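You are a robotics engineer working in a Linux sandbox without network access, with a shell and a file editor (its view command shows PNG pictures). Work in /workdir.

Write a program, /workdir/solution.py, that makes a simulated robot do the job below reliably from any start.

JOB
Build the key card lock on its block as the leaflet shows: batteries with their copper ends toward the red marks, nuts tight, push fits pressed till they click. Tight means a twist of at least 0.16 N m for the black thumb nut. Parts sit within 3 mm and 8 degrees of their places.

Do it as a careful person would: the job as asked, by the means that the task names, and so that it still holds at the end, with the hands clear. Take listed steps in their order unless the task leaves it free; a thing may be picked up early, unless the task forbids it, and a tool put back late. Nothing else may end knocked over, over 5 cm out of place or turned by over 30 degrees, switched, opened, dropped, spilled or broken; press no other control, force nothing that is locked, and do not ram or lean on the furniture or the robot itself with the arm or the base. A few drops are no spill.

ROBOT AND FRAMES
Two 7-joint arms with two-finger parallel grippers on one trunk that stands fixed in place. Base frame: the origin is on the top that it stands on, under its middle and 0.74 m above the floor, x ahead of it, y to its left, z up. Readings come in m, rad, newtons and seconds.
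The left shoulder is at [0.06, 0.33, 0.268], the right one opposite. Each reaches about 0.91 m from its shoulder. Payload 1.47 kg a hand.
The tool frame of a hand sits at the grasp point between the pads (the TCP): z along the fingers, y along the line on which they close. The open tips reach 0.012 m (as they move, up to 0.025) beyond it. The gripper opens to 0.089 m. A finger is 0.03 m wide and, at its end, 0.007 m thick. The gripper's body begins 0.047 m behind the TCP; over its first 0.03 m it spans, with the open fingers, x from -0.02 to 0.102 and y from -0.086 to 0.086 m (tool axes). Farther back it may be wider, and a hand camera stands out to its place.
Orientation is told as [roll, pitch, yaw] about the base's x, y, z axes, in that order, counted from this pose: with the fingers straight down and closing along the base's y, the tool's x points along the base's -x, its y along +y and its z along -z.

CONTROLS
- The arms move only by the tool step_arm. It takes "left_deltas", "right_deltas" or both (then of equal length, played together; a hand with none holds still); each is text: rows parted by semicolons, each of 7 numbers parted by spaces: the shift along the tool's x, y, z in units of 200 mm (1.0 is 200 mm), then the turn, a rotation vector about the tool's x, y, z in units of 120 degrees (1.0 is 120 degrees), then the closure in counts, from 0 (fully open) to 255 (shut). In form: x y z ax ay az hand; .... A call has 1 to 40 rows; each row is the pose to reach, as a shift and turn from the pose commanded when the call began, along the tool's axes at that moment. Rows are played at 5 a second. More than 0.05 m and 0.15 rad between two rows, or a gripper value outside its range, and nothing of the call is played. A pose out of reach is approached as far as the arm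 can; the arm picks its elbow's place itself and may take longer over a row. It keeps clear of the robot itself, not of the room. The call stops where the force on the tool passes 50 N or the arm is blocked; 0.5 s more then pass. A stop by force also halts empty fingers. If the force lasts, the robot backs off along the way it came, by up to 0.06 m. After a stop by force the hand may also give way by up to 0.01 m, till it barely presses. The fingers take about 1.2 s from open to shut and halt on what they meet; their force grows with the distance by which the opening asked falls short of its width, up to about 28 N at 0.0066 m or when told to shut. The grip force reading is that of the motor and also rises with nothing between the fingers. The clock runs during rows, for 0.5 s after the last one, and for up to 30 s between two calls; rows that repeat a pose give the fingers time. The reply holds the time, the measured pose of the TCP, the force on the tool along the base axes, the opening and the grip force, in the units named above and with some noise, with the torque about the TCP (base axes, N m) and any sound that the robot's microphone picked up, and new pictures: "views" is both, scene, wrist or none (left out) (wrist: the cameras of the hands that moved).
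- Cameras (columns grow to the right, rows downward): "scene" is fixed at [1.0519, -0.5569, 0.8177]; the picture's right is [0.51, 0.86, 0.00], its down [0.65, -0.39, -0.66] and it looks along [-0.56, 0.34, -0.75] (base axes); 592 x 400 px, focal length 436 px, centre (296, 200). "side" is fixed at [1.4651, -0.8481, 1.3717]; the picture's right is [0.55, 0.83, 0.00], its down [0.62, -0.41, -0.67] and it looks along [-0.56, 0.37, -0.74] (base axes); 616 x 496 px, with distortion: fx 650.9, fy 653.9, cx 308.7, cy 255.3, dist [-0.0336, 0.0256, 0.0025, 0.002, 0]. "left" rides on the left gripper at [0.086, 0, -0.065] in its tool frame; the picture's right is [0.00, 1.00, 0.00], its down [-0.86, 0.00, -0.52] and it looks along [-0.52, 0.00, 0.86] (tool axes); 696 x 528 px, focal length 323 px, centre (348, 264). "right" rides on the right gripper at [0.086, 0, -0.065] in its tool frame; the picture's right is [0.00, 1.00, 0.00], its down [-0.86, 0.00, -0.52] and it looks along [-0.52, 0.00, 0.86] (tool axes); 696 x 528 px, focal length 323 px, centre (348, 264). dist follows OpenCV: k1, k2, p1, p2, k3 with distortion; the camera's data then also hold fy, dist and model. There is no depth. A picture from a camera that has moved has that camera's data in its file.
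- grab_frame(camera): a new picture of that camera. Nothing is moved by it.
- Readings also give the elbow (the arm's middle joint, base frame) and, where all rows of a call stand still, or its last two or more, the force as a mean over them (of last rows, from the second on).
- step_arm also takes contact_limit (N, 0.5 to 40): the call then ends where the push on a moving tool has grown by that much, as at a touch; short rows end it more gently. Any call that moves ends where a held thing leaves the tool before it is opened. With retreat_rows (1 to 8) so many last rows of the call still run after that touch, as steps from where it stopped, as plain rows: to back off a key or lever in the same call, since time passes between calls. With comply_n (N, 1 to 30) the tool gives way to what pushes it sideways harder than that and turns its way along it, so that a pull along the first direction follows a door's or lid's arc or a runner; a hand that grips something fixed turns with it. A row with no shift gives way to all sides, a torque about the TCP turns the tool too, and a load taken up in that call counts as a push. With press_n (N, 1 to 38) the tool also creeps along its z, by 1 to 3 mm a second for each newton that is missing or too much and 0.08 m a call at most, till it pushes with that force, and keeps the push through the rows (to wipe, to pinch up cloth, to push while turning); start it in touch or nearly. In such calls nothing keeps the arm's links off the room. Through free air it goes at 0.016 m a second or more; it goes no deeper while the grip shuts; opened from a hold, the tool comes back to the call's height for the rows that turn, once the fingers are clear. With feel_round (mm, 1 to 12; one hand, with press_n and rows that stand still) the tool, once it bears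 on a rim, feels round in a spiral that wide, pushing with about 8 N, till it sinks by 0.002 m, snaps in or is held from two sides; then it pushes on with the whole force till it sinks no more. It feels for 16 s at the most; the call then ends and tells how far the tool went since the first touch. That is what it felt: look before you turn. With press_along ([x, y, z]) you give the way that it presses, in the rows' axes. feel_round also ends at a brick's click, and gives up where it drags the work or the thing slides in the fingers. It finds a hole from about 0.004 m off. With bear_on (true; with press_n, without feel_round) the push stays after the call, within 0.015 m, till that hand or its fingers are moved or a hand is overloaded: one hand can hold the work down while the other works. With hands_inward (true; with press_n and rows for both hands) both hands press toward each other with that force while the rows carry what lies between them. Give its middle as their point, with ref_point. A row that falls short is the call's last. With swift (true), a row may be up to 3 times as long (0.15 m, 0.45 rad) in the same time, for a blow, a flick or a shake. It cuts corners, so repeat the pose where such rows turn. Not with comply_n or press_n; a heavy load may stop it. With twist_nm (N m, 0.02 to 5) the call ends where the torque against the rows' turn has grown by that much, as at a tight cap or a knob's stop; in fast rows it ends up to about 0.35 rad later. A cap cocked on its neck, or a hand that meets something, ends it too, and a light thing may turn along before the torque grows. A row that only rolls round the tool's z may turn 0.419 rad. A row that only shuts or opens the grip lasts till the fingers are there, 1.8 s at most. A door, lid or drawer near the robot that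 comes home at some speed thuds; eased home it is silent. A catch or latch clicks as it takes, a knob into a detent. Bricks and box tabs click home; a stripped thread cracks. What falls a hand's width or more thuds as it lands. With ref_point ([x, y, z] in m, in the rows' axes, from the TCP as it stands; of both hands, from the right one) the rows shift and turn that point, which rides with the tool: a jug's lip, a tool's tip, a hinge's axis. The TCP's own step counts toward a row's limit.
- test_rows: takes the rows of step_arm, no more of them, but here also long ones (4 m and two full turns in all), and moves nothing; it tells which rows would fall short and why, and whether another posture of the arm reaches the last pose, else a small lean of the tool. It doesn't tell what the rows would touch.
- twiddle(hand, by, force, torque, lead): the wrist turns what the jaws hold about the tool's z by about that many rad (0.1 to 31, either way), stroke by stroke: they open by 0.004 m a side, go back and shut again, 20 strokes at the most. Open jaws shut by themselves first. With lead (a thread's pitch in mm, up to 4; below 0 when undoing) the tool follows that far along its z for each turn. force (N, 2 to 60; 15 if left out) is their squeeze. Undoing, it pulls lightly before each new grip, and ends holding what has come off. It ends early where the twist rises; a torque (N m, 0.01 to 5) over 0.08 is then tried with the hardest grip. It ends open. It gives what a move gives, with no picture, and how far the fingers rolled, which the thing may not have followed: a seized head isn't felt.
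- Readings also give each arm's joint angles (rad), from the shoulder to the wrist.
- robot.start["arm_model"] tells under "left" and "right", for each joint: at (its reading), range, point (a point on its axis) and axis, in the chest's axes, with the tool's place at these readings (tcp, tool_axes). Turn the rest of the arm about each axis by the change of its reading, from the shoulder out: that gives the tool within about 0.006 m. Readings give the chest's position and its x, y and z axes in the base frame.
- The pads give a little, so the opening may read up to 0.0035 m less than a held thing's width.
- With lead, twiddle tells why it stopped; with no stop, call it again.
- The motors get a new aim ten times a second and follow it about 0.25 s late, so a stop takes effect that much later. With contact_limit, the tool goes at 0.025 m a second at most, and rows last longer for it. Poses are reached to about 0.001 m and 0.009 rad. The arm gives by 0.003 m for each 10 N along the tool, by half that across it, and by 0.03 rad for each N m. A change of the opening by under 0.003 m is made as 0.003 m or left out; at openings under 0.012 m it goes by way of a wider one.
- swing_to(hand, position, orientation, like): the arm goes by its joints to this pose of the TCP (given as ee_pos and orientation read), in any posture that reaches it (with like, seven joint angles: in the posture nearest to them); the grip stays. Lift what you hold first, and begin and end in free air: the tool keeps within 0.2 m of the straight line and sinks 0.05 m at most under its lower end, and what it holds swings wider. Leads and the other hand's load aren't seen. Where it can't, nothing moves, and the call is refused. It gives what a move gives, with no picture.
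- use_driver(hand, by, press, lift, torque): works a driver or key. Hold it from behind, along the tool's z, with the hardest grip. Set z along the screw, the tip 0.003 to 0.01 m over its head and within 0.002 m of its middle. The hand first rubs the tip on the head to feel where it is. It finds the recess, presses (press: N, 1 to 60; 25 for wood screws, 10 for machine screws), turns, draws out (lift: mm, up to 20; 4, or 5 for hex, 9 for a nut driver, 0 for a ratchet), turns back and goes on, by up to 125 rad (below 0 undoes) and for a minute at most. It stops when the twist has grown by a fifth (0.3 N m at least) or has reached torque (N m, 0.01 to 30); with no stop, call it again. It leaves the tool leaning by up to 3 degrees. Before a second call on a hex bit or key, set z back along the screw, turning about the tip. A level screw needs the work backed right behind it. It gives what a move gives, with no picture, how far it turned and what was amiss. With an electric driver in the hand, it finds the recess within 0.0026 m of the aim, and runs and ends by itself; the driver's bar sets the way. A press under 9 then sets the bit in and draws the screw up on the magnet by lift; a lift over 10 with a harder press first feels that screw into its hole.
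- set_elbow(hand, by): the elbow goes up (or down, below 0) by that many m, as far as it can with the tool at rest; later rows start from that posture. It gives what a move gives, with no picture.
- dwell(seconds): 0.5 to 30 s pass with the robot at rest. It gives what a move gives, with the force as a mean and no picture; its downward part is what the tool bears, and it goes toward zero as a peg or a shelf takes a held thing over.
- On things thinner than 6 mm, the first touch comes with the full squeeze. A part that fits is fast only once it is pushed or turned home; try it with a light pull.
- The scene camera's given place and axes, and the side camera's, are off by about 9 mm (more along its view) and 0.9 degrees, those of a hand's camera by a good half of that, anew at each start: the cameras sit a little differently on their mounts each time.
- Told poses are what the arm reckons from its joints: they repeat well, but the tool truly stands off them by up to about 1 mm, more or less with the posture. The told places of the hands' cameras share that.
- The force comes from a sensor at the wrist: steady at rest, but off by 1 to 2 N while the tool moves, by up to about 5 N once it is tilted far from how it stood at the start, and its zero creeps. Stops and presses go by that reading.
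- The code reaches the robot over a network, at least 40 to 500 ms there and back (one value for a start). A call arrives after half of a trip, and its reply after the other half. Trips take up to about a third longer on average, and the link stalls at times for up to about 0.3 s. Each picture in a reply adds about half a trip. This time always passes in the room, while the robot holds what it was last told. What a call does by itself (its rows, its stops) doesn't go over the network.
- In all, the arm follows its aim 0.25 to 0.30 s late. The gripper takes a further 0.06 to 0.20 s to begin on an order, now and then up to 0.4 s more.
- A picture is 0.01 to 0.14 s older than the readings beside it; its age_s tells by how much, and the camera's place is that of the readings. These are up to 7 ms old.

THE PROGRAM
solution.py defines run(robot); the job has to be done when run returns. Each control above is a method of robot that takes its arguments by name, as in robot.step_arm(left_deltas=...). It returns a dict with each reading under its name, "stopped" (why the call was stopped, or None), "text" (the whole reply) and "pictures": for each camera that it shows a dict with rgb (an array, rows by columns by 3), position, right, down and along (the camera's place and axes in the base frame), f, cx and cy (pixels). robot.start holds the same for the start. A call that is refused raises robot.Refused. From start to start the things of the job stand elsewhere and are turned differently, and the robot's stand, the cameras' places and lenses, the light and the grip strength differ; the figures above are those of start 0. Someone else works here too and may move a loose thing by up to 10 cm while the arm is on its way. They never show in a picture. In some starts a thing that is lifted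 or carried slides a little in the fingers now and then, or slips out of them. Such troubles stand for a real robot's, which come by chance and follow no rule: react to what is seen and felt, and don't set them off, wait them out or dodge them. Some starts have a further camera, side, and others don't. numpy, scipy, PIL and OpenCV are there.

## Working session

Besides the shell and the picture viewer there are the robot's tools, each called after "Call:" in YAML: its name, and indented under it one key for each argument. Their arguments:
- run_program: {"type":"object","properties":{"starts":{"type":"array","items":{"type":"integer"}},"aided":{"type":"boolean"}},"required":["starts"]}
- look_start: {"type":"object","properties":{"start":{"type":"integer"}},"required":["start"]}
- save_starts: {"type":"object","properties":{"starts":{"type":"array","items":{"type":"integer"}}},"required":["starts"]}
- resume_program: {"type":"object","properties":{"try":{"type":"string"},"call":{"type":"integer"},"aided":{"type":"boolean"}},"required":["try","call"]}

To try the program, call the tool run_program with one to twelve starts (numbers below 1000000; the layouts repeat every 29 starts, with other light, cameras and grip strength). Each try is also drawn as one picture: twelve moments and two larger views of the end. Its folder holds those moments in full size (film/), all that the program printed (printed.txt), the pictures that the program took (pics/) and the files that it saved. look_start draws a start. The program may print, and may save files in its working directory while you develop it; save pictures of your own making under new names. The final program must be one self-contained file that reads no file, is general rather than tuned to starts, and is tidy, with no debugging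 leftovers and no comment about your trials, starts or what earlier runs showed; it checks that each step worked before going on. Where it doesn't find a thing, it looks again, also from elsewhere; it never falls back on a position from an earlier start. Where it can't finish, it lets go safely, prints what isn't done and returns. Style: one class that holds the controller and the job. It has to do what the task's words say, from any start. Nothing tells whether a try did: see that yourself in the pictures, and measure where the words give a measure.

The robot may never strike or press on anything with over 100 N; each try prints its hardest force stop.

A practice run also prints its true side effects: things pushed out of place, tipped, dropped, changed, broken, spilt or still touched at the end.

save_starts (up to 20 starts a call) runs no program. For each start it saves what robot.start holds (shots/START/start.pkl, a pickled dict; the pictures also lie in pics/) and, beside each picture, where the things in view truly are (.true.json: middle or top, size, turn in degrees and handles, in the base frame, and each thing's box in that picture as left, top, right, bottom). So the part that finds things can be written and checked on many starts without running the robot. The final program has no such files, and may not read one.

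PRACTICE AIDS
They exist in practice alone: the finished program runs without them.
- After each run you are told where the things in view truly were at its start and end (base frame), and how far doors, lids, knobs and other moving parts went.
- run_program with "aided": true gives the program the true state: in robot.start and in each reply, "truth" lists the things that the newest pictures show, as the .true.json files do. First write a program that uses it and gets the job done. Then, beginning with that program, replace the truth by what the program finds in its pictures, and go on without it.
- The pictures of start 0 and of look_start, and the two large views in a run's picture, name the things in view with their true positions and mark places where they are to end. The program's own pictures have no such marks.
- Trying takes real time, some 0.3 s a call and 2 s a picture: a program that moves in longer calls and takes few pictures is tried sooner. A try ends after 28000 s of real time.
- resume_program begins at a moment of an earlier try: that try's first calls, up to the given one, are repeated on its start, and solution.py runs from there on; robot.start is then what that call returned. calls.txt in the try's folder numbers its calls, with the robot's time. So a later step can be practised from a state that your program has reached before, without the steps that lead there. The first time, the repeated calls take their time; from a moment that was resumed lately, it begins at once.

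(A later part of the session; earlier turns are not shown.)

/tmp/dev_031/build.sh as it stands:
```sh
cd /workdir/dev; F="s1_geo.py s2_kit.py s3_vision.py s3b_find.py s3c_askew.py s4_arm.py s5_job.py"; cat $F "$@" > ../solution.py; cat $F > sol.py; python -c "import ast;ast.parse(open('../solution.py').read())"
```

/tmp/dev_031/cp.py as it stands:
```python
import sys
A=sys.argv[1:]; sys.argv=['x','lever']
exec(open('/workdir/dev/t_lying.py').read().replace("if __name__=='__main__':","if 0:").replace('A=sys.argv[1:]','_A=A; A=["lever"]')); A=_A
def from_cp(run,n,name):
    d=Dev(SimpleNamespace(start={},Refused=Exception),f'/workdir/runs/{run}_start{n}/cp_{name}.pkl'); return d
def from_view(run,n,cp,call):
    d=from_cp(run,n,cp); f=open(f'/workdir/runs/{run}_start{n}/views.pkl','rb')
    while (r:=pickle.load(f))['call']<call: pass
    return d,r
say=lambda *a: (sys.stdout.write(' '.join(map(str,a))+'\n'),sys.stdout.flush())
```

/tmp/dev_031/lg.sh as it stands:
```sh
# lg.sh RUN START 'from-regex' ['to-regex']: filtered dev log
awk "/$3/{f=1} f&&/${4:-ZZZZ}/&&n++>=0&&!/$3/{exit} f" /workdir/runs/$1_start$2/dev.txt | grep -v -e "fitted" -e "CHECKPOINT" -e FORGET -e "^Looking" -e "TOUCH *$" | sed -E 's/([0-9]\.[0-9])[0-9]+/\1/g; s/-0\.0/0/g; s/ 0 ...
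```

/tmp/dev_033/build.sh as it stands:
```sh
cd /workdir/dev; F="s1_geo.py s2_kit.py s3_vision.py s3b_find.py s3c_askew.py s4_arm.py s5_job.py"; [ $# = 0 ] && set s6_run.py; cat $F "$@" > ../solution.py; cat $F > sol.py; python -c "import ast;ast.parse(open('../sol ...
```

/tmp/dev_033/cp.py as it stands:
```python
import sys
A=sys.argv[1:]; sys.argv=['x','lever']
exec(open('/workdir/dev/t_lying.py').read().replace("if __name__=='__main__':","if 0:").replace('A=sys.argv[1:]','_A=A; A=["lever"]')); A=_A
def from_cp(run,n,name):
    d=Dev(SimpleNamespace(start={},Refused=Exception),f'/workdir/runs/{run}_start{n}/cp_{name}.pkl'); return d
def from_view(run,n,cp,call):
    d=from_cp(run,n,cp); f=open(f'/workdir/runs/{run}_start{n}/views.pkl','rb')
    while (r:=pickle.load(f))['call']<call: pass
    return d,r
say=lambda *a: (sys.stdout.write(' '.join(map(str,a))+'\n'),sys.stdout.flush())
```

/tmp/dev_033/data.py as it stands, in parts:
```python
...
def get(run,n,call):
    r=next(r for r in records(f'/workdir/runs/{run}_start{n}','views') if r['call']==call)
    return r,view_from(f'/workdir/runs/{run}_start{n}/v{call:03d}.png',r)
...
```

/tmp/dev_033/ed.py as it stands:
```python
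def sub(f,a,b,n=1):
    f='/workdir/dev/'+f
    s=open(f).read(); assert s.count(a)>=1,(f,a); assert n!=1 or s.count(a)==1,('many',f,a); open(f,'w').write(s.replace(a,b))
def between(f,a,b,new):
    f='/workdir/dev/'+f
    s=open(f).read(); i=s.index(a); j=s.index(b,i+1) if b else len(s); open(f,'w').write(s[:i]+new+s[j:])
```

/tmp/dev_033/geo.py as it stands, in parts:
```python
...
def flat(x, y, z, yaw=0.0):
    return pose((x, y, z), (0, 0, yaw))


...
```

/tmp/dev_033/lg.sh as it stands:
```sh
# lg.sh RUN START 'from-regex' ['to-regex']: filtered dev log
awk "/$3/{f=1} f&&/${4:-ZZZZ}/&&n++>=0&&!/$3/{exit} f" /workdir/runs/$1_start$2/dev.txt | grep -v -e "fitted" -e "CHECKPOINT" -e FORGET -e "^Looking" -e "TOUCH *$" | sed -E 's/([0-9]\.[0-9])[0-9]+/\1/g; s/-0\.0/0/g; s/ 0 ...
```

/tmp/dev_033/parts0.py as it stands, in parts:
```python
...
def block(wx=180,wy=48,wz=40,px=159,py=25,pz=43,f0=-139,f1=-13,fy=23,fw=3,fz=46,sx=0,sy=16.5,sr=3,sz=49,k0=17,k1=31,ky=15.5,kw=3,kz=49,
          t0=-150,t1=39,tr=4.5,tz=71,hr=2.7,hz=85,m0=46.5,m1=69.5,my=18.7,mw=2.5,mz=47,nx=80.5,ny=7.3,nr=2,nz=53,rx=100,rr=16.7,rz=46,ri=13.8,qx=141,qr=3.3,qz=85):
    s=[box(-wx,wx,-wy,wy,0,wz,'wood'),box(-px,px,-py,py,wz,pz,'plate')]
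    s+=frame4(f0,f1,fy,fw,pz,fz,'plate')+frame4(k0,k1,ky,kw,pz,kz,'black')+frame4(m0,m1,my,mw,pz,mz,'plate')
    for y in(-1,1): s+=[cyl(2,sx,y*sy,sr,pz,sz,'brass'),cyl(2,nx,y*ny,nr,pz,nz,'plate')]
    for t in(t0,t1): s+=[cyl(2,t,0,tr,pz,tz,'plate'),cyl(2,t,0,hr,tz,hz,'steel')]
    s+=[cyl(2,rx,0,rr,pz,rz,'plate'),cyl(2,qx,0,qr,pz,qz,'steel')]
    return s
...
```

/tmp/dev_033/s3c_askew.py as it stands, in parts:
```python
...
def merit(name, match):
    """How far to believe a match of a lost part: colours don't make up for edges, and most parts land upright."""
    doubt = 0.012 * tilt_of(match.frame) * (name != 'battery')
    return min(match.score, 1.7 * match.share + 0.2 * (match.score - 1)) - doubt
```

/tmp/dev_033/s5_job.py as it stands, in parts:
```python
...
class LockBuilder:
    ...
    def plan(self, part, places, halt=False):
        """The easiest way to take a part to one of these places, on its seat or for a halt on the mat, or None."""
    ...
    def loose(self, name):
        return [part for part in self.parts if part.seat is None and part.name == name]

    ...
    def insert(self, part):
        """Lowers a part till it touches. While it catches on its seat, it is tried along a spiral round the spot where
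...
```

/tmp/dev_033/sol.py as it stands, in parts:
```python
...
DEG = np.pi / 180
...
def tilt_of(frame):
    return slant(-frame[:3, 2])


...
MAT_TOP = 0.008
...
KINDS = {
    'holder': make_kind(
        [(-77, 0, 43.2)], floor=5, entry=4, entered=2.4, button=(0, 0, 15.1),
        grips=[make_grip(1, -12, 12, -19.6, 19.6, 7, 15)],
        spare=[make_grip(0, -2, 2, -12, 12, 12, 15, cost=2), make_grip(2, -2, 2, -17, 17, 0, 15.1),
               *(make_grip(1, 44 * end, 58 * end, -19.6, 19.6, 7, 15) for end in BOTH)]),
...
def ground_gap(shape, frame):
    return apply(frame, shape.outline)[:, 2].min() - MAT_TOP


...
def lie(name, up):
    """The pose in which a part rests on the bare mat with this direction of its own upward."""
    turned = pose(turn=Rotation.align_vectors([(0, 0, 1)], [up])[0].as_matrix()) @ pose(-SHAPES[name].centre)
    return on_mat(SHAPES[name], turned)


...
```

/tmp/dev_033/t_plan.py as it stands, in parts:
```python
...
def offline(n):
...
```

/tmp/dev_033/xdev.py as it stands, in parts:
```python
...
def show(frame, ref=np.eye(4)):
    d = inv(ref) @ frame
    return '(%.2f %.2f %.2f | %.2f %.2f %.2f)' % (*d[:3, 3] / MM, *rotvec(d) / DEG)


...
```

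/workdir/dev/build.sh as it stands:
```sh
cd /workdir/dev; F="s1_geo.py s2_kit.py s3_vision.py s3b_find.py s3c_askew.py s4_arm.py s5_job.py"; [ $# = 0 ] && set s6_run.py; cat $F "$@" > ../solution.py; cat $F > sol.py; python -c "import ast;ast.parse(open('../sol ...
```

```bash
cd /workdir && cat dev/s3c_askew.py; cat dev/s3b_find.py
```

```text
# ---------------------------------------------------------------- finding a part that has fallen and may lie anyhow

SIDES = np.array([rot((0, 0, k * GOLDEN_ANGLE)) @ (np.sqrt(1 - z * z), 0, z)
                  for k, z in enumerate(np.linspace(-1, 1, 200))])


@lru_cache(maxsize=None)
def aspects(name):
    """What a part shows toward each of the sides: points spread over its picture, their paints, and the area."""
    shape, rng, shown = SHAPES[name], np.random.default_rng(0), []
    disc = rng.permutation(grid((-1, 1), (-1, 1), 0.03)) * shape.radius
    for side in SIDES:
        rays = disc @ Rotation.align_vectors([(0, 0, 1)], [side])[0].as_matrix() - 10 * side
        rays /= np.linalg.norm(rays, axis=1)[:, None]
        depth, which, _ = cast(shape, shape.centre + 10 * side, rays)
        hits = np.flatnonzero(np.isfinite(depth))
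        some = np.resize(hits, 64)
        shown.append((10 * side + rays[some] * depth[some, None], shape.paint[which[some]], len(hits) / len(disc)))
    return [np.array(column) for column in zip(*shown)]


def read_strangeness(view, scene, block):
    """Notes in a view how far off the known things are, and how little they account for the colour of each pixel."""
    size = view.rgb.shape[1::-1]
    pixels = np.stack(np.meshgrid(np.arange(1, size[0], 3), np.arange(1, size[1], 3)), -1)
    traced = trace(view, pixels.reshape(-1, 2), [*scene, *view.hides])
    depth, paint = (value.reshape(pixels.shape[:2]) for value in traced[:2])
    rays = rays_of(view, pixels.reshape(-1, 2)).reshape(*paint.shape, 3)
    ground = view.camera[:3, 3] + rays * (view.camera[2, 3] - MAT_TOP) / np.maximum(-rays[..., 2:], 0.01)
    known = 255 * cv2.resize(np.uint8((margin(block, ground) < 0) & (paint == 0)), size)
    for index in np.unique(paint[paint > 0]):
        expected = cv2.resize(cv2.dilate(np.uint8(paint == index), np.ones((3, 3))), size)
        known = np.maximum(known, expected * view.paints[index])
    view.depth = cv2.resize(np.float32(np.minimum(depth, 9)), size, interpolation=cv2.INTER_NEAREST)
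    view.strange = np.float32(1 - 0.75 * known / 255) / 255


def evidence(view, points, paints):
    """How much a view speaks for (above 0) or against these paints at these points; 0 where it doesn't show them."""
    pixels = np.rint(project(view, points)).astype(int)
    inside = in_picture(view, pixels, 0)
    columns, rows = np.moveaxis(pixels * inside[..., None], -1, 0)
    shown = inside & (np.linalg.norm(points - view.camera[:3, 3], axis=-1) < view.depth[rows, columns] + MM)
    return shown * (view.paints[paints, rows, columns] * view.strange[rows, columns] - 0.35)


def covering(views, name, middles, turns):
    """How well a part covers pixels of its colours that nothing else accounts for, in each of many poses."""
    (points, paints, areas), total = aspects(name), 0
    for view in views:
        side = (np.einsum('ni,nij->nj', view.camera[:3, 3] - middles, turns) @ SIDES.T).argmax(1)
        placed = middles[:, None] + points[side] @ turns.transpose(0, 2, 1)
        sunk = placed[..., 2] < MAT_TOP - MM
        total = total + areas[side] * (evidence(view, placed, paints[side]) - 2 * sunk).mean(1)
    return total


def unlike(name, frame, other):
    """How different two poses of a part are, as a share of its size."""
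    turn = min(gap(frame @ pose(turn=alike), other)[1] for alike in KINDS[name].alike)
    return apart(SHAPES[name], frame, other) / SHAPES[name].radius + 0.5 * turn


def rough_poses(views, name, area, most):
    """The poses that its colours suggest for a part over an area, found by trial and improvement from many seeds."""
    shape, rng, spots, count = SHAPES[name], np.random.default_rng(0), [], 400
    for height in np.arange(0.004, 0.11, 0.004) if views else []:
        layer = apply(area[0], grid(*area[1:], 0.004)) * (1, 1, 0) + (0, 0, MAT_TOP + height)
        spots += list(layer[sum(evidence(view, layer[:, None], np.unique(shape.paint)).max(1) for view in views) > 0.4])
    if not spots:
        return []
    cells = np.floor(np.array(spots) / shape.radius)
    _, cell, crowd = np.unique(cells, axis=0, return_inverse=True, return_counts=True)
    chance = crowd[cell.ravel()] ** -0.5
    middles, turns = rng.choice(spots, count, p=chance / chance.sum()), np.tile(np.eye(3), (count, 1, 1))
    scores, found = np.full(count, -np.inf), []
    for angle in np.r_[[3] * 30, np.geomspace(0.6, 0.03, 150)]:
        shifts, twists = rng.normal(size=(2, count, 3)) * rng.random((2, count, 1))
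        moved = middles + shifts * min(angle, 0.3) * 0.4 * shape.radius
        turned = Rotation.from_rotvec(twists * angle).as_matrix() @ turns
        score = covering(views, name, moved, turned)
        better = score > scores
        middles[better], turns[better], scores[better] = moved[better], turned[better], score[better]
    for k in np.argsort(-scores):
        frame = pose(middles[k], turns[k]) @ pose(-shape.centre)
        if scores[k] > 0 and len(found) < most and all(unlike(name, frame, other) > 0.3 for other in found):
            found.append(frame)
    return found


def refined(views, name, frame, others):
    """Two matches from a rough pose: the part askew, which has to show more clearly, and lying level on something."""
    shape = SHAPES[name]
    views = best_views(views, outline([(shape, frame)])[::20])

    def fitted(start, rise, tilt):
        return fit(views, shape, start, others, (0.01, 0.01, rise, tilt, tilt, 0.3), pose(apply(start, shape.centre)),
                   (6, 4, 4, 2.5, 1.5, 1)).frame

    askew = judge(views, shape, fitted(frame, 0.01, 0.3), others, MM, 0)
    askew.score -= 0.1 + 50 * max(0.0, -ground_gap(shape, askew.frame) - MM)
    level = settled(name, askew.frame)
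    level = on_mat(shape, level) if ground_gap(shape, level) < 0.006 else fitted(level, 0.01, 0)
    return askew, judge(views, shape, level, others, 3 * MM, 0.1)


def wrong_way_round(views, frame):
    """How likely a nut's ends are mixed up in this pose: its bottom has a dark hole, and its top has none."""
    angle, doubt = np.pi * spread(12), 0.0
    circle = np.hstack([np.cos(angle), np.sin(angle), 0 * angle])
    ring, spots = 6.5 * MM * circle, MM * (0.7 * circle + grid((-3, 3), (-3, 3), 1)[:, None])
    for view, end in product(views, BOTH):
        face = frame @ pose((1 + end) * SHAPES['nut'].centre)
        eye = apply(inv(face), view.camera[:3, 3])
        pixels = [project(view, apply(face, points)) for points in (ring, spots)]
        light, dark = (np.sqrt(sample(view.rgb, some).mean(-1)) for some in pixels)
        shown = sample(view.depth, pixels[0]).min() > np.linalg.norm(eye) - 0.006
        facing = max(0.0, end * eye[2] / np.linalg.norm(eye) - 0.25)
        doubt += end * shown * facing * (0.75 * np.median(light) - dark.mean(1).min())
    return 0.5 + 0.5 * np.tanh(3 * doubt)


def merit(name, match):
    """How far to believe a match of a lost part: colours don't make up for edges, and most parts land upright."""
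    doubt = 0.012 * tilt_of(match.frame) * (name != 'battery')
    return min(match.score, 1.7 * match.share + 0.2 * (match.score - 1)) - doubt


# ---------------------------------------------------------------- finding things by their colours

def tint(rgb):
    """Brightness, redness and blueness, on scales on which a change of the light only adds to them."""
    return (np.log(rgb + 20) @ np.array([[1 / 3, 1, 0], [1 / 3, -1, -1], [1 / 3, 0, 1]])).astype(np.float32)


def mat_tint(view, block):
    """The tint of the mat, which tells what the light is like. Till the block is found, the mat is taken to be the
    greenest of the pale areas."""
    if block is not None:
        pixels = project(view, apply(block, grid(*MAT, 0.005)))
        pixels = pixels[sample(view.clear, pixels) > 0.9]
        if len(pixels) > 30:
            return np.median(tint(sample(view.rgb, pixels)), axis=0)
    areas = tint(cv2.medianBlur(view.rgb.astype(np.uint8), 15)[::4, ::4].reshape(-1, 3).astype(float))
    areas = areas[(np.abs(areas - (4.8, 0, -0.15)) < (0.8, 0.2, 0.25)).all(1)]
    if len(areas) < 100:
        return tint(FACING_UP[0])
    mat = np.median(areas[np.argsort(areas @ (0, 2, 1))[:len(areas) // 15]], axis=0)
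    for _ in range(2):
        mat = np.median(areas[np.argsort(np.linalg.norm((areas - mat)[:, 1:], axis=1))[:len(areas) // 5]], axis=0)
    return mat


def paint_maps(view, block):
    """How likely (0 to 255) each pixel is to show each paint and not the ground, which is pale and smooth."""
    seen = tint(cv2.GaussianBlur(view.rgb, (0, 0), 0.7)) - mat_tint(view, block)
    soft = cv2.GaussianBlur(seen, (0, 0), 1.2)
    rough = cv2.morphologyEx(soft, cv2.MORPH_GRADIENT, np.ones((5, 5))) @ np.float32([1, 2, 2])
    bare = (np.abs(soft - (-0.2, 0.04, 0)) < (0.75, 0.12, 0.2)).all(2) & (rough < 0.18)
    bare = cv2.morphologyEx(np.uint8(bare), cv2.MORPH_OPEN, np.ones((9, 9)))
    _, labels, stats, _ = cv2.connectedComponentsWithStats(bare)
    bare = np.float32((labels > 0) & (stats[labels, cv2.CC_STAT_AREA] > 2500))[..., None]
    sums = np.dstack([soft * bare, bare])
    sums = cv2.GaussianBlur(sums, (0, 0), 3) + 0.01 * cv2.GaussianBlur(sums, (0, 0), 15)
    ground = sums[..., :3] / (sums[..., 3:] + 1e-5)

    def nearness(wanted, sigma):
        return 1 / (1 + np.square(np.square(seen - np.float32(wanted)) @ np.float32(1 / sigma ** 2) / 5))

    def painted(colour, shine):
        wanted = tint(colour) - tint(FACING_UP[0])
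        hue = np.abs(wanted) * (0, 0.2, 0.3) + 0.12 * np.abs(wanted[1:]).sum() * np.array([0, 1, 1])
        return nearness(wanted, (0.25 * shine ** 0.5, 0.02, 0.03) + hue)

    raised_off = 1 - nearness(ground, np.array([0.08, 0.03, 0.04]))
    return np.array([np.uint8(255 * np.maximum(painted(up, shine), painted(side, shine)) * raised_off)
                     for up, side, shine in zip(FACING_UP, FACING_SIDE, SHINE)])


def uncovered(view, scene):
    """1 at the pixels that show neither a thing of the scene nor the gripper, else 0."""
    height, width = view.rgb.shape[:2]
    pixels = np.stack(np.meshgrid(np.arange(1.5, width, 4), np.arange(1.5, height, 4)), -1)
    free = trace(view, pixels.reshape(-1, 2), [*scene, *view.hides])[3].reshape(pixels.shape[:2]) < 0
    return cv2.resize(cv2.erode(free.astype(np.float32), np.ones((2, 2))), (width, height))


def likeness(views, shape, frame, shifts=np.zeros((1, 3))):
    """How well each paint of a shape shows where it should and not next to that, with frame moved by each shift."""
    pad = np.array([1, 1, 0]) * (0.004 + 0.04 * shape.radius)
    cloud = np.random.default_rng(0).uniform(shape.low - pad, shape.high + pad, (220, 3))
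    agreed, seen = np.zeros(len(shifts)), np.full(len(shifts), 0.1)
    for view in views:
        eye = apply(inv(frame), view.camera[:3, 3])
        rays = (cloud - eye) / np.linalg.norm(cloud - eye, axis=1)[:, None]
        depth, which, _ = cast(shape, eye, rays)
        hit = np.isfinite(depth)
        points = np.where(hit[:, None], eye + rays * np.where(hit, depth, 0)[:, None], cloud)
        paint = np.where(hit, shape.paint[which], 0)
        beside, group = paint[np.where(hit & (paint != paint[:, None]), rays @ rays.T, -1).argmax(1)], hit * (which + 1)
        weight, bordering = (np.bincount(group)[group] + 6.0) ** -0.6, (beside != paint) & (beside > 0)
        own, other = (part / max(part.sum(), 1e-9) for part in (weight * hit, weight * bordering))
        pixels = np.rint(project(view, apply(frame, points)[:, None] + shifts)).astype(int)
        inside = in_picture(view, pixels, 0)
        columns, rows = np.moveaxis(pixels * inside[..., None], -1, 0)
        clear = view.clear[rows, columns] * inside
        agreed += own @ (view.paints[paint[:, None], rows, columns] * clear)
        agreed -= other @ (view.paints[beside[:, None], rows, columns] * clear)
        seen += own @ clear
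    return agreed / seen / 255


def best_views(views, points, count=3):
    """The views that show these points most clearly and steeply."""
    middle = points.mean(0)
    merits = [sample(view.clear, project(view, points)).mean() * np.cos(slant(middle - view.camera[:3, 3]))
              / np.sqrt(pixel_size(view, middle)) for view in views]
    return [views[k] for k in np.argsort(merits)[::-1][:count] if merits[k] >= 0.5 * max(merits)]


def likely_spots(views, shape, spots):
    """Those of the spots for a shape's biggest solid round which the views show its paints."""
    paints, width, shown, seen = list(set(shape.paint)), 0.7 * (shape.high - shape.low)[:2].min(), 0, 0.2
    for view in views:
        pixels = project(view, spots)
        clear, size = sample(view.clear, pixels), int(width / pixel_size(view, spots.mean(0))) + 1
        shown = shown + clear * sample(cv2.blur(view.paints[paints].max(0), (size, size)), pixels)
        seen = seen + clear
    return spots[shown > 90 * seen]


def read_colours(views, scene, block):
    for view in views:
        view.clear = uncovered(view, scene)
        if view.paints is None:
            view.paints = paint_maps(view, block)


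def judge(views, shape, frame, others, span, turn):
    """Refines a rough pose, and scores it by the edges and the colours that it explains."""
    frame = seek(views[0], shape, frame, others, span, turn)
    about = pose(apply(frame, shape.centre))
    frame = fit(views, shape, frame, others, about=about, windows=(4, 2.5, 1.5, 1)).frame
    fits = [fit([view], shape, frame, others, (MM, MM, 0, 0, 0, 0.03), about, (1.5, 1)) for view in views]
    weights = [sum(edges.weight.sum() for edges in found.matched) + 1e-9 for found in fits]
    share = np.average([found.share for found in fits], weights=weights)
    return SimpleNamespace(frame=frame, share=share, score=share + likeness(views, shape, frame)[0])


def search(views, shape, lying, area, others, count, alike=1):
    """The best matches of a shape that lies so, in any turn, the best first.

    The area is a frame with a range along its x and y. alike counts the turns in which the shape looks the same."""
    if not views:
        return []
    step, core = max(0.0025, 0.06 * shape.radius), apply(lying, shape.mid[shape.half.prod(1).argmax()])
    lying = pose(-core * (1, 1, 0)) @ lying
    spots = likely_spots(views, shape, apply(area[0], grid(*area[1:], step)) * (1, 1, 0) + core * (0, 0, 1))
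    spots = spots[distances(others, spots) > 0.002]
    tiles, found = np.unique(np.floor(spots / max(0.1, shape.radius * 2)), axis=0, return_inverse=True)[1].ravel(), []
    for tile in np.unique(tiles):
        middle = spots[tiles == tile].mean(0)
        shifts = spots[tiles == tile] - middle
        covered = shifts[:, None] + grid((-1, 1), (-1, 1), 1) * shape.radius / 2
        near = best_views(views, middle + covered.reshape(-1, 3))
        for turn in np.linspace(0, 2 * np.pi / alike, int(np.pi / alike * shape.radius / step) + 1, endpoint=False):
            frame = flat(*middle[:2], 0, turn) @ lying
            colour = likeness(near, shape, frame, shifts)
            good = np.flatnonzero(colour > max(0.15, 0.6 * colour.max()))
            matched = [visible_edges(view, shape, frame, [], most=80, hidden=False) for view in near if len(good)]
            scores = [edge_scores(edges, frame, shifts[good], 0.6 * step / pixel_size(edges.view, middle))
                      for edges in matched if len(edges.points) > 12]
            if scores:
                on, seen = np.sum(scores, axis=0)
                score = colour[good] + on / (seen + 3)
                found += [(score[k], pose(shifts[good[k]]) @ frame, near) for k in np.argsort(-score)[:12]]
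    rough = []
    for _, frame, near in sorted(found, key=lambda entry: -entry[0]):
        if len(rough) < count and all(apart(shape, frame, other) > 0.4 * shape.radius or gap(frame, other)[1] > 1.2
                                      for other, _ in rough):
            rough.append((frame, near))
    matches = [judge(near, shape, frame, others, 0.2 * shape.radius, step / shape.radius) for frame, near in rough]
    return sorted(matches, key=lambda match: -match.score)


def apart(shape, frame, other):
    return np.linalg.norm(apply(frame, shape.centre) - apply(other, shape.centre))


def around(point, reach):
    return pose(point), (-reach, reach), (-reach, reach)
```

```bash
cd /workdir && sh dev/build.sh; cat > /tmp/d2.py <<'E'
exec(open('/workdir/dev/cp.py').read())
d=offline(7); p=d.loose('cover')[0]; p.seat=KINDS['cover'].seats[0]; p.frame=d.block@p.seat
part=d.loose('nut')[0]
say(show(part.frame,d.block), d.block[2,3])
for turn in (0,30,90,180):
    place=d.block @ flat(0, -0.15, - MAT_TOP, (20 + turn) * DEG) @ lie('nut', (1,0,0))
    pl=d.plan(part,[place],True); say(turn,ground_gap(part.shape,place),pl and pl.cost)
E
python3 /tmp/d2.py; python3 dev/t_lying.py nut; grep -A12 "TEST put" runs/033_start181/dev.txt | cut -c1-200
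```

```text
(25.48 -199.49 0.00 | 0.00 0.00 0.00) 0.008
0 3.469446951953614e-18 None
30 3.469446951953614e-18 None
90 3.469446951953614e-18 None
180 3.469446951953614e-18 None
nut0 [0 r48 D r0 g0 0/0 1s] [3 r50 D r0 g0 0/0 2s] [9 r17 D l0 g0 0/0 1s] [22 r60 D l0 g0 0/0 1s]
nut1 [0 r80 h r3 g0 15/60 t15 > D r0 g0 0/0 5s] [3 r48 h r2 g0 7/58 t25 > D r0 g0 0/0 7s] [9 r51 h l2 g0 0/45 t45 > D l0 g0 0/0 13s] [22 r47 h l3 g0 15/60 t15 > D l0 g0 0/0 4s]
nut2 [0 r80 h r7 g1 52/23 t105 > h r2 g0 7/58 t25 > D r0 g0 0/0 11s] [3 r69 h r9 g1 15/60 t105 > h r3 g0 15/60 t15 > D r0 g0 0/0 7s] [9 r71 h l1 g0 0/0 t180 > h l9 g1 45/30 t105 > h l3 g0 22/32 t35 > D l0 g0 0/0 34s] [22 r57 h l4 g0 60/15 t105 > h l3 g0 15/60 t15 > D l0 g0 0/0 6s]
TEST put nut0 [(1, 0, 0), 0, -150, 20, 0] 129 s
PLAN none nut
PLAN none nut
PLAN none nut
PLAN none nut
PLAN none nut
PLAN none nut
PLAN none nut
PLAN none nut
PLAN none nut
PLAN none nut
FAILED nut0 RuntimeError('no plan for the set-up')
TEST flip nut1 [80, -130] 133 s
```

```bash
cd /workdir && cat dev/ta.sh; cat dev/t_askew.py; cat dev/vs.py; sh dev/lg.sh 033 201 'call 339' 'call 441' | cut -c1-220 | head -40
```

```text
cd /workdir; sh dev/build.sh; export OMP_NUM_THREADS=1 OPENBLAS_NUM_THREADS=1; python3 dev/t_askew.py 0 2 "$@" > /tmp/a0.txt 2>&1 & python3 dev/t_askew.py 1 2 "$@" > /tmp/a1.txt 2>&1; wait; sort -n /tmp/a0.txt /tmp/a1.txt > /tmp/a.txt; grep OK /tmp/a.txt | sed 's/OK //; s/0\././g' | tr '\n' ';'; echo; grep -v OK /tmp/a.txt
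# t_askew.py k n [names]: offline test of search_askew on recorded inspections (cases k, k+n, ...)
import sys; A=sys.argv[1:]
exec(open('/workdir/dev/data.py').read())
def cases():
    for d in sorted(glob.glob('/workdir/runs/0[2-9][0-9]_*/inspect.pkl')):
        d=d[:-12]; run,n=d.split('/')[-1].split('_start'); R=records(d,'views'); seen=[]
        if int(run)<24: continue
        for i in records(d,'inspect'):
            rs=[r for r in R if r['call']<=i['call']][-3:]; name=i['name']; sh=SHAPES[name]; g=apply(i['guess'],sh.centre); ps=load_parts(rs[-1])
            ts=[t for r in rs for t in things_of(r['truth']) if TRUE_NAMES.get(t['name'])==name and np.abs(t['centre']-g)[:2].max()<0.1 and not any(p.name==name and np.linalg.norm(apply(p.frame,sh.centre)-t['centre'])<0.006 for p in ps)]
            if ts and all(r['who']=='look_at' for r in rs) and sum(m==name for m,_ in seen)<2 and not any(m==name and np.linalg.norm(np.subtract(c,ts[-1]['centre']))<0.006 for m,c in seen):
                seen.append((name,ts[-1]['centre'])); yield run,n,name,rs,g,ts[-1]
if __name__=='__main__':
  for k,(run,n,name,rs,g,t) in enumerate(cases()):
    if k%int(A[1])!=int(A[0]) or (A[2:] and name not in A[2:] and str(k) not in A[2:]): continue
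    views=[vw(run,n,r) for r in rs]; r=rs[-1]; scene=scene_of(r,load_parts(r)); sh=SHAPES[name]; t0=time.process_time()
    d=LockBuilder.__new__(LockBuilder); d.block,d.parts,d.rests,d.arms=r['block'],load_parts(r),[(RESTS[a],f) for a,f in r['rests']],{}
    it=iter(views); d.look_at=lambda *a:[next(it)]; keep=d.matches; ms=[]
    d.matches=lambda *a:ms.extend(keep(*a)) or ms
    d.inspect(name,pose(g-sh.centre))
    def err(m): return np.linalg.norm(apply(m.frame,sh.centre)-t['centre'])/MM
    def ok(m): return err(m)<3.2 and (name=='battery' or abs(tilt_of(m.frame)/DEG-t['tilt'])<10)
    o=list(range(len(ms)))
    f=lambda j:'#%d %.2f/%.2f e%.0f t%.0f'%(j,ms[j].share,ms[j].score,err(ms[j]),tilt_of(ms[j].frame)/DEG)
    good=[j for j in o if ok(ms[j])]; bad=[j for j in o if not ok(ms[j])]
    if good and good[0]==o[0]: print(k,name[:4],'t%d'%t['tilt'],'OK %.2f>%.2f'%(merit(name,ms[0]),merit(name,ms[bad[0]]) if bad else 0),flush=True)
    else: print(k,n,name,'t%d'%t['tilt'],'BAD',o and f(o[0]),'| good',good and f(good[0]),flush=True)
# vs.py name RUN:START:call0-call1[:who,who] ... : mosaic of views with the believed part drawn
import sys; A=sys.argv[1:]
exec(open('/workdir/dev/data.py').read())
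ims=[]
for a in A[1:]:
    run,n,cs,*who=a.split(':'); c0,c1=map(int,cs.split('-')); who=who[0].split(',') if who else ['confirm','line_up']
    for r in records(f'/workdir/runs/{run}_start{n}','views'):
        if c0<=r['call']<=c1 and r['who'] in who:
            v=vw(run,n,r); im=draw(v,[(p.shape,p.frame) for p in load_parts(r) if p.name==A[0]])
            im=cv2.dilate(np.uint8((im==(0,255,255)).all(2)),np.ones((2,2)))[...,None]*np.uint8([0,255,255])|im
            cv2.putText(im,f"{n} {r['call']} {r['who']}",(3,24),0,.9,(255,0,0),2); ims.append(cv2.resize(im,None,fx=.66,fy=.66,interpolation=cv2.INTER_AREA))
mosaic(ims[:9],3)
TROUBLE the reader has something in the way of the fingers at call 339 tool (-128.1 -200.1 55.1 | 179.9 0.2 0.3) q [ 0 0.1 -0.1 2.4 0 0.5 -0.1]
 UNKNOWN cover [ 47.6 -149.4 17.0] yaw -1 tilt 0 size [0.3, 0, 0]
 UNKNOWN reader [-139.3 -199.7 11.2] yaw 0 tilt 0 size [0.0, 0, 0]
 347 measure_block block moved (0.4 0.3 -0.1 | 0 0 0) share 0.8 at (587.2 -145.7 7.8 | 0 0 4.9)
INSPECT reader call 383 guess (-139.7 -200.2 0.2 | 0 0 0) 13 s cpu 0.7/1.1 0.7/1.0 0.7/1.0 (-139.3 -200.4 0.2 | 0 0 -0.1)
 TRUE reader off by [-0.6 0.5 -0.3] yaw 0 tilt 0
 UNKNOWN cover [ 47.0 -149.8 17.1] yaw -1 tilt 0 size [0.3, 0, 0]
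INSPECT cover call 395 guess (-0.7 -117.7 0.1 | 0 0 0) 34 s cpu 0.8/1.6 0.8/1.6 0.9/1.5 (47.1 -150.6 34.6 | 179.9 -1.3 0)
 TRUE cover off by [-0.1 0.8 -0.3] yaw -0 tilt 0
PLAN none reader
PLAN reader right cost 4.1 lean 0/0 x-axis [ 1. 0 -0. ] tip [-11. 0. 4.2] slack 18 6.3 s at 666 s
PLAN reader right cost 1.0 lean 6/7 x-axis [ 0.9 -0. -0.1] tip [10.6 0. 5.9] slack 18 0.2 s at 666 s
DRAG reader (-139.3 -200.4 0.2 | 0 0 -0.1)
DRAG cover (47.1 -150.6 34.6 | 179.9 -1.3 0)
 touch tip [ 46.7 -170.5 38.9] F [ 0.9 -0.7 -0.3] M [0.0 0 0] w 0
 press 8 tip [ 49.9 -155.1 40.4 ] F [ 0.1 -8.6 8.5] M [-0.1 0 0] w 0
TROUBLE the cover had to be slid clear at call 401 tool (47.5 -159.0 75.2 | -109.5 111.2 29.4) q [-0.1 0.6 0 1.6 0.5 1.0 1.0]
 UNKNOWN cover [ 46.7 -129.7 17.1] yaw 2 tilt 0 size [0.3, 0, 0]
 409 measure_block block moved (0.4 -0.3 -0.1 | 0 0 0) share 0.8 at (587.7 -146.0 7.9 | 0 0 4.9)
```

```bash
cd /workdir && cat dev/s3_vision.py; sed -n 1,60p dev/s1_geo.py
```

```text
# ---------------------------------------------------------------- pictures

def make_view(picture, correction=np.eye(4), hides=()):
    """A picture with the pose of its camera; hides lists the things that ride in front of that camera."""
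    axes = Rotation.from_matrix(np.array([picture['right'], picture['down'], picture['along']]).T).as_matrix()
    rgb, f, centre = picture['rgb'], picture['f'], np.array([picture['cx'], picture['cy']]) - 0.5
    if picture.get('dist') is not None:
        lens = np.array([[f, 0, centre[0]], [0, picture.get('fy', f), centre[1]], [0, 0, 1]])
        plain = np.array([[f, 0, centre[0]], [0, f, centre[1]], [0, 0, 1]])
        rgb = cv2.undistort(rgb, lens, np.array(picture['dist'], float), None, plain)
    told = pose(picture['position'], axes)
    return SimpleNamespace(rgb=rgb.astype(np.float32), f=f, centre=centre, told=told, camera=told @ correction,
                           hides=list(hides), blur=None, paints=None)


def project(view, points, camera=None):
    local = apply(inv(view.camera if camera is None else camera), points)
    return local[..., :2] / np.maximum(local[..., 2:], 1e-3) * view.f + view.centre


def rays_of(view, pixels):
    local = np.c_[(pixels - view.centre) / view.f, np.ones(len(pixels))]
    return local @ view.camera[:3, :3].T / np.linalg.norm(local, axis=1)[:, None]


def in_picture(view, pixels, border=3):
    return ((pixels > border) & (pixels < np.array(view.rgb.shape[1::-1]) - 1 - border)).all(-1)


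def sample(image, pixels):
    """Values of an image at an array of pixels of shape (n, ..., 2)."""
    rows = pixels.reshape(len(pixels), -1, 2).astype(np.float32)
    parts = [cv2.remap(image, rows[k:k + 30000], None, cv2.INTER_LINEAR) for k in range(0, len(rows), 30000)]
    return np.concatenate(parts).reshape(pixels.shape[:-1] + image.shape[2:])


def trace(view, pixels, scene):
    """What a scene should show at these pixels: depth, paint, colour and the index of the thing (-1: the mat).

    Seen at a grazing angle, the varnished wood mirrors the mat."""
    eye, rays = view.camera[:3, 3], rays_of(view, pixels)
    depth, paint = np.full(len(rays), np.inf), np.zeros(len(rays), int)
    normals, owner = np.tile((0.0, 0, 1), (len(rays), 1)), np.full(len(rays), -1)
    for index, (shape, frame) in enumerate(scene):
        to = apply(frame, shape.centre) - eye
        near = np.flatnonzero(to @ to - np.maximum(rays @ to, 0) ** 2 <= shape.radius ** 2)
        if len(near):
            distance, which, normal = cast(shape, apply(inv(frame), eye), rays[near] @ frame[:3, :3])
            hit = distance < depth[near]
            near = near[hit]
            depth[near], paint[near], owner[near] = distance[hit], shape.paint[which[hit]], index
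            normals[near] = normal[hit] @ frame[:3, :3].T
    colour = FACING_SIDE[paint] + (FACING_UP - FACING_SIDE)[paint] * np.clip(normals[:, 2:], 0, 1)
    sheen = (1 + (normals * rays).sum(1)) ** 5 * (paint == PAINTS.index('wood'))
    return depth, paint, colour + (FACING_UP[0] - colour) * sheen[:, None], owner


def visible_edges(view, shape, frame, others, most=900, hidden=True):
    """The edge points of a shape that the view should show clearly, with the change of colour across them."""
    eye, scene = view.camera[:3, 3], [(shape, frame), *others, *view.hides * hidden]
    local, tangent, owner = edge_points(shape, apply(inv(frame), eye))
    world = apply(frame, local)
    pixel, depth = project(view, world), np.linalg.norm(world - eye, axis=1)
    keep = np.flatnonzero(in_picture(view, pixel))
    keep = keep[::len(keep) // (5 * most) + 1]
    keep = keep[trace(view, pixel[keep], scene)[0] > depth[keep] - 0.3 * MM]
    along = project(view, world[keep] + tangent[keep] @ frame[:3, :3].T * MM) - pixel[keep]
    length = np.linalg.norm(along, axis=1) + 1e-9
    normal = along[:, ::-1] * (1, -1) / length[:, None]
    probes = pixel[keep, None] + normal[:, None] * np.array([-2.2, -0.7, 0.7, 2.2])[:, None]
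    _, paint, colour, seen = trace(view, probes.reshape(-1, 2), scene)
    paint, colour, seen = paint.reshape(-1, 4), colour.reshape(-1, 4, 3), seen.reshape(-1, 4)
    contrast = np.linalg.norm(colour[:, 2] - colour[:, 1], axis=1)
    clutter = np.linalg.norm(colour[:, [0, 3]] - colour[:, [1, 2]], axis=2).max(1)
    good = (contrast > 14) & (clutter < 0.6 * contrast + 25) & (seen[:, 1:3] == 0).any(1)
    keep, contrast, colour, shine = keep[good], contrast[good], colour[good], SHINE[paint[good], None]
    hues = np.array([colour[:, 2] * shine[:, 2] ** k - colour[:, 1] / shine[:, 1] ** k for k in (-1, 0, 1)])
    facing, normal = np.minimum(1, length[good] * depth[keep] / view.f / MM), normal[good]
    weight = shape.weight[owner[keep]] * facing * np.clip(contrast / 80, 0.4, 1)
    parallel = np.linalg.multi_dot([normal, normal.T * weight, normal]) * normal / (weight.sum() + 1e-9)
    return SimpleNamespace(
        view=view, points=local[keep], pixel=pixel[keep], normal=normal, contrast=contrast,
        hues=(hues / np.linalg.norm(hues, axis=2, keepdims=True)).astype(np.float32),
        brightness=colour.mean((1, 2)), weight=weight * 0.6 / (parallel.sum(1) + 0.1))


def edge_strength(edges, slope):
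    """How strongly colour slopes of shape (point, place, 3) resemble the changes that the edges should show."""
    return np.maximum(slope @ edges.hues.transpose(1, 2, 0), 0).max(-1)


def match_edges(edges, within):
    """Moves each edge point across its edge to the best edge of the picture within about so many pixels."""
    reach = np.ceil(max(3, 2 * within))
    across, offsets = np.arange(-reach - 1, reach + 1.1, 0.5), np.arange(-reach, reach + 0.1, 0.5)
    probes = edges.pixel[:, None] + edges.normal[:, None] * across[:, None]
    along = edges.normal[:, None, ::-1] * (1, -1)
    profile = sum(sample(edges.view.rgb, probes + along * side) for side in (-1, 0, 1)) / 3
    strength = edge_strength(edges, (profile[:, 4:] + profile[:, 3:-1] - profile[:, 1:-3] - profile[:, :-4]) / 2)
    inner = strength[:, 1:-1]
    crest = (inner >= strength[:, :-2]) & (inner > strength[:, 2:])
    worth = crest * np.sqrt(inner) * np.exp(-0.5 * (offsets[1:-1] / within) ** 2)
    best, rows = worth.argmax(1) + 1, np.arange(len(worth))
    left, top, right = (strength[rows, best + k] for k in (-1, 0, 1))
    offset = offsets[best] + np.clip(0.25 * (right - left) / np.maximum(2 * top - left - right, 1e-6), -0.5, 0.5)
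    edges.found = edges.pixel + edges.normal * offset[:, None]
    shade = np.clip((profile.mean((1, 2)) + 15) / (edges.brightness + 15), 0.35, 1)
    edges.trust = (worth.max(1) > 0) * np.clip((top / shade - 8) / np.minimum(0.25 * edges.contrast + 3, 30), 0, 1)
    return edges


def misses(edges, frame, camera=None):
    return ((project(edges.view, apply(frame, edges.points), camera) - edges.found) * edges.normal).sum(-1)


def robust_step(residuals, weights, sigmas, start, scale):
    """One Gauss-Newton step of a fit that shrugs off outliers; sigmas hold the unknowns near zero."""
    base = residuals(start)
    slopes = np.array([(residuals(start + 1e-5 * unit) - base) / 1e-5 for unit in np.eye(len(start))]).T
    step, prior = np.zeros(len(start)), 1 / np.asarray(sigmas) ** 2
    for _ in range(5):
        weighted = slopes.T * weights / (1 + ((base + slopes @ step) / scale) ** 2)
        step = -np.linalg.solve(weighted @ slopes + np.diag(prior), weighted @ base + prior * start)
    return start + step


ON_TABLE = (0.02, 0.02, 0, 0, 0, 0.5)
FREE = (0.01, 0.01, 0.01, 0.1, 0.1, 0.1)


def fit(views, shape, frame, others=(), sigmas=ON_TABLE, about=None, windows=(4, 2.5, 1.5, 1)):
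    """Fits a shape's pose to the edges in the views.

    sigmas tell how far it may shift along and turn about the axes of the frame about (its own, if none is given).
    The result holds the pose, the share of its edges that were found, and the matched edges."""
    about, sigmas = frame if about is None else about, np.array(sigmas, float)
    free = np.flatnonzero(sigmas)

    def moved(values):
        twist = np.zeros(6)
        twist[free] = values
        return about @ pose(twist[:3], twist[3:]) @ inv(about) @ frame

    def residuals(values):
        at = moved(values)
        return np.concatenate([misses(edges, at) for edges in matched])

    values, matched = np.zeros(len(free)), []
    for within in windows:
        matched = [visible_edges(view, shape, moved(values), others) for view in views]
        matched = [match_edges(edges, within) for edges in matched if len(edges.points) > 12]
        if not matched:
            return SimpleNamespace(frame=frame, share=0.0, matched=[])
        weights = np.concatenate([edges.weight * edges.trust for edges in matched])
        values = robust_step(residuals, weights * 80 / (80 + weights.sum()), sigmas[free], values, 0.6 * within)
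    share = weights @ np.exp(-0.5 * residuals(values) ** 2) / sum(edges.weight.sum() for edges in matched)
    return SimpleNamespace(frame=moved(values), share=share, matched=matched)


def edge_scores(edges, frame, shifts, blur):
    """How much edge weight lies on edges of the blurred picture, and how much is seen, for each shift of frame."""
    view, blur = edges.view, max(1.0, round(2 * blur) / 2)
    if blur != view.blur:
        soft = cv2.GaussianBlur(view.rgb, (0, 0), blur)
        view.blur, view.slopes = blur, [cv2.Sobel(soft, -1, 1 - k, k, scale=blur / 4) for k in (0, 1)]
    pixels = project(view, apply(frame, edges.points)[:, None] + shifts)
    slope = sum(sample(view.slopes[k], pixels) * edges.normal[:, k, None, None] for k in (0, 1))
    full = np.minimum(0.3 * edges.contrast + 5, 35)[:, None]
    return edges.weight @ np.tanh(edge_strength(edges, slope) / full), edges.weight @ in_picture(view, pixels)


def pixel_size(view, point):
    return np.linalg.norm(point - view.camera[:3, 3]) / view.f


def grid(x, y, step):
    """Level shifts that cover these two ranges."""
    ticks = [np.arange(low, high + step / 2, step) for low, high in (x, y)]
    return np.stack(np.meshgrid(*ticks, [0]), -1).reshape(-1, 3)


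def seek(view, shape, frame, others, span, turn):
    """The pose within span and turn of frame, level with it, at which the shape's edges lie best in the view."""
    edges, centre = visible_edges(view, shape, frame, others, most=250), apply(frame, shape.centre)
    if len(edges.points) < 12:
        return frame
    step = max(1.5 * pixel_size(view, centre), span / 12)
    shifts, best, best_score = grid((-span, span), (-span, span), step), frame, -1
    for angle in np.linspace(-turn, turn, 2 * int(np.ceil(turn * shape.radius / (1.5 * step))) + 1):
        turned = pose(centre, (0, 0, angle)) @ pose(-centre) @ frame
        score = edge_scores(edges, turned, shifts, 0.6 * step / pixel_size(view, centre))[0]
        if score.max() > best_score:
            best, best_score = pose(shifts[score.argmax()]) @ turned, score.max()
    return best


def calibrate(matched, frame):
    """The camera's offset on its hand and the block's pose that explain the block's edges in several views."""
    def unpack(values):
        return pose(values[:3], values[3:6]), frame @ flat(values[6], values[7], 0, values[8])

    def residuals(values):
        correction, block = unpack(values)
        return np.concatenate([misses(edges, block, pose(shift) @ edges.view.told @ correction)
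                               for edges, shift in zip(matched, values[9:].reshape(-1, 3))])

    sigmas = [0.005] * 3 + [0.01] * 3 + [0.05, 0.05, 0.2] + [0.15 * MM] * 3 * len(matched)
    weights = np.concatenate([0.2 * edges.weight * edges.trust for edges in matched])
    values = np.zeros(len(sigmas))
    for scale in (10, 3, 1, 0.6):
        values = robust_step(residuals, weights, sigmas, values, scale)
    return unpack(values)


"""Builds the key card lock on its test block.

Every thing of the kit is known by its shape, made of boxes and cylinders. The shapes are matched to the
pictures, first by their colours to find them and then by their edges to measure them. The hand cameras are
calibrated on the block. Lengths are in metres, except in the tables of shapes, which are in millimetres.
"""
from functools import lru_cache
from itertools import islice, product
from types import SimpleNamespace

import cv2
import numpy as np
from scipy.spatial.transform import Rotation

MM = 1e-3
DEG = np.pi / 180
DOWN = np.diag([-1.0, 1.0, -1.0])


# ---------------------------------------------------------------- frames

def rot(vector):
    return cv2.Rodrigues(np.asarray(vector, float))[0]


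def rotvec(matrix):
    return Rotation.from_matrix(matrix[:3, :3]).as_rotvec()


def pose(xyz=(0, 0, 0), turn=(0, 0, 0)):
    frame = np.eye(4)
    frame[:3, :3] = turn if np.ndim(turn) == 2 else rot(turn)
    frame[:3, 3] = xyz
    return frame


def flat(x, y, z, yaw=0.0):
    return pose((x, y, z), (0, 0, yaw))


def inv(frame):
    return pose(-frame[:3, :3].T @ frame[:3, 3], frame[:3, :3].T)


def apply(frame, points):
    return np.asarray(points, float) @ frame[:3, :3].T + frame[:3, 3]


def raised(frame, by):
    return pose((0, 0, by)) @ frame


def yaw_of(frame):
    return np.arctan2(frame[1, 0], frame[0, 0])


def slant(direction):
    """Angle between a direction and straight down."""
    return np.arccos(np.clip(-direction[2] / np.linalg.norm(direction), -1, 1))
```

```bash
cd /workdir && python3 - <<'E'
import sys; sys.path.insert(0,'dev')
from ed import *
sub('s3c_askew.py',"    doubt = 0.012 * tilt_of(match.frame) * (name != 'battery')\n","    doubt = tilt_of(match.frame) * {'battery': 0, 'cover': 0.08}.get(name, 0.012)\n")
sub('t_askew.py',"'OK %.2f>%.2f'%(merit(name,ms[0]),merit(name,ms[bad[0]]) if bad else 0)","'OK %.2f>%.2f'%(merit(name,ms[0]),merit(name,ms[bad[0]]) if bad else 0),*([f(bad[0])] if bad and merit(name,ms[0])-merit(name,ms[bad[0]])<0.06 else [])")
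E
(sh dev/ta.sh > /tmp/ta_out.txt 2>&1 &) ; sleep 570; wc -l /tmp/a0.txt /tmp/a1.txt
```

```text
0 /tmp/a0.txt
0 /tmp/a1.txt
0 total
```

```bash
sleep 575; wc -l /tmp/a0.txt /tmp/a1.txt
```

```text
0 /tmp/a0.txt
0 /tmp/a1.txt
0 total
```

```bash
for i in $(seq 57); do pgrep -f t_askew.py >/dev/null || break; sleep 10; done; wc -l /tmp/a.txt; grep -v OK /tmp/a.txt; grep "OK.*#" /tmp/a.txt
```

```text
188 /tmp/a.txt
3 83 reader t0 BAD #0 0.64/0.97 e5 t180 | good []
9 90 turn t0 BAD [] | good []
30 124 cover t180 BAD #0 0.79/1.49 e4 t180 | good #1 0.85/1.43 e2 t180
42 128 cover t20 BAD #0 0.55/1.01 e135 t90 | good []
54 132 lever t92 BAD [] | good []
65 134 cover t178 BAD #0 0.55/0.94 e4 t178 | good []
68 135 reader t44 BAD #0 0.26/0.42 e8 t180 | good []
83 138 battery t15 BAD #0 0.88/1.66 e85 t105 | good []
86 138 nut t0 BAD #0 0.96/1.75 e62 t0 | good []
87 138 lever t90 BAD #0 0.49/0.66 e105 t90 | good []
97 140 lever t62 BAD #0 0.57/0.78 e7 t61 | good []
104 142 spindle t0 BAD #0 0.92/1.27 e4 t0 | good #4 0.94/1.18 e3 t1
105 142 lever t165 BAD #0 0.58/1.03 e7 t180 | good []
125 147 lever t62 BAD #0 0.67/0.97 e4 t61 | good []
21 spin t124 OK 1.22>1.19 #1 0.82/1.20 e2 t55
51 foll t180 OK 1.18>1.17 #1 0.72/1.17 e1 t0
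52 spin t80 OK 0.72>0.69 #1 0.52/0.71 e3 t90
```

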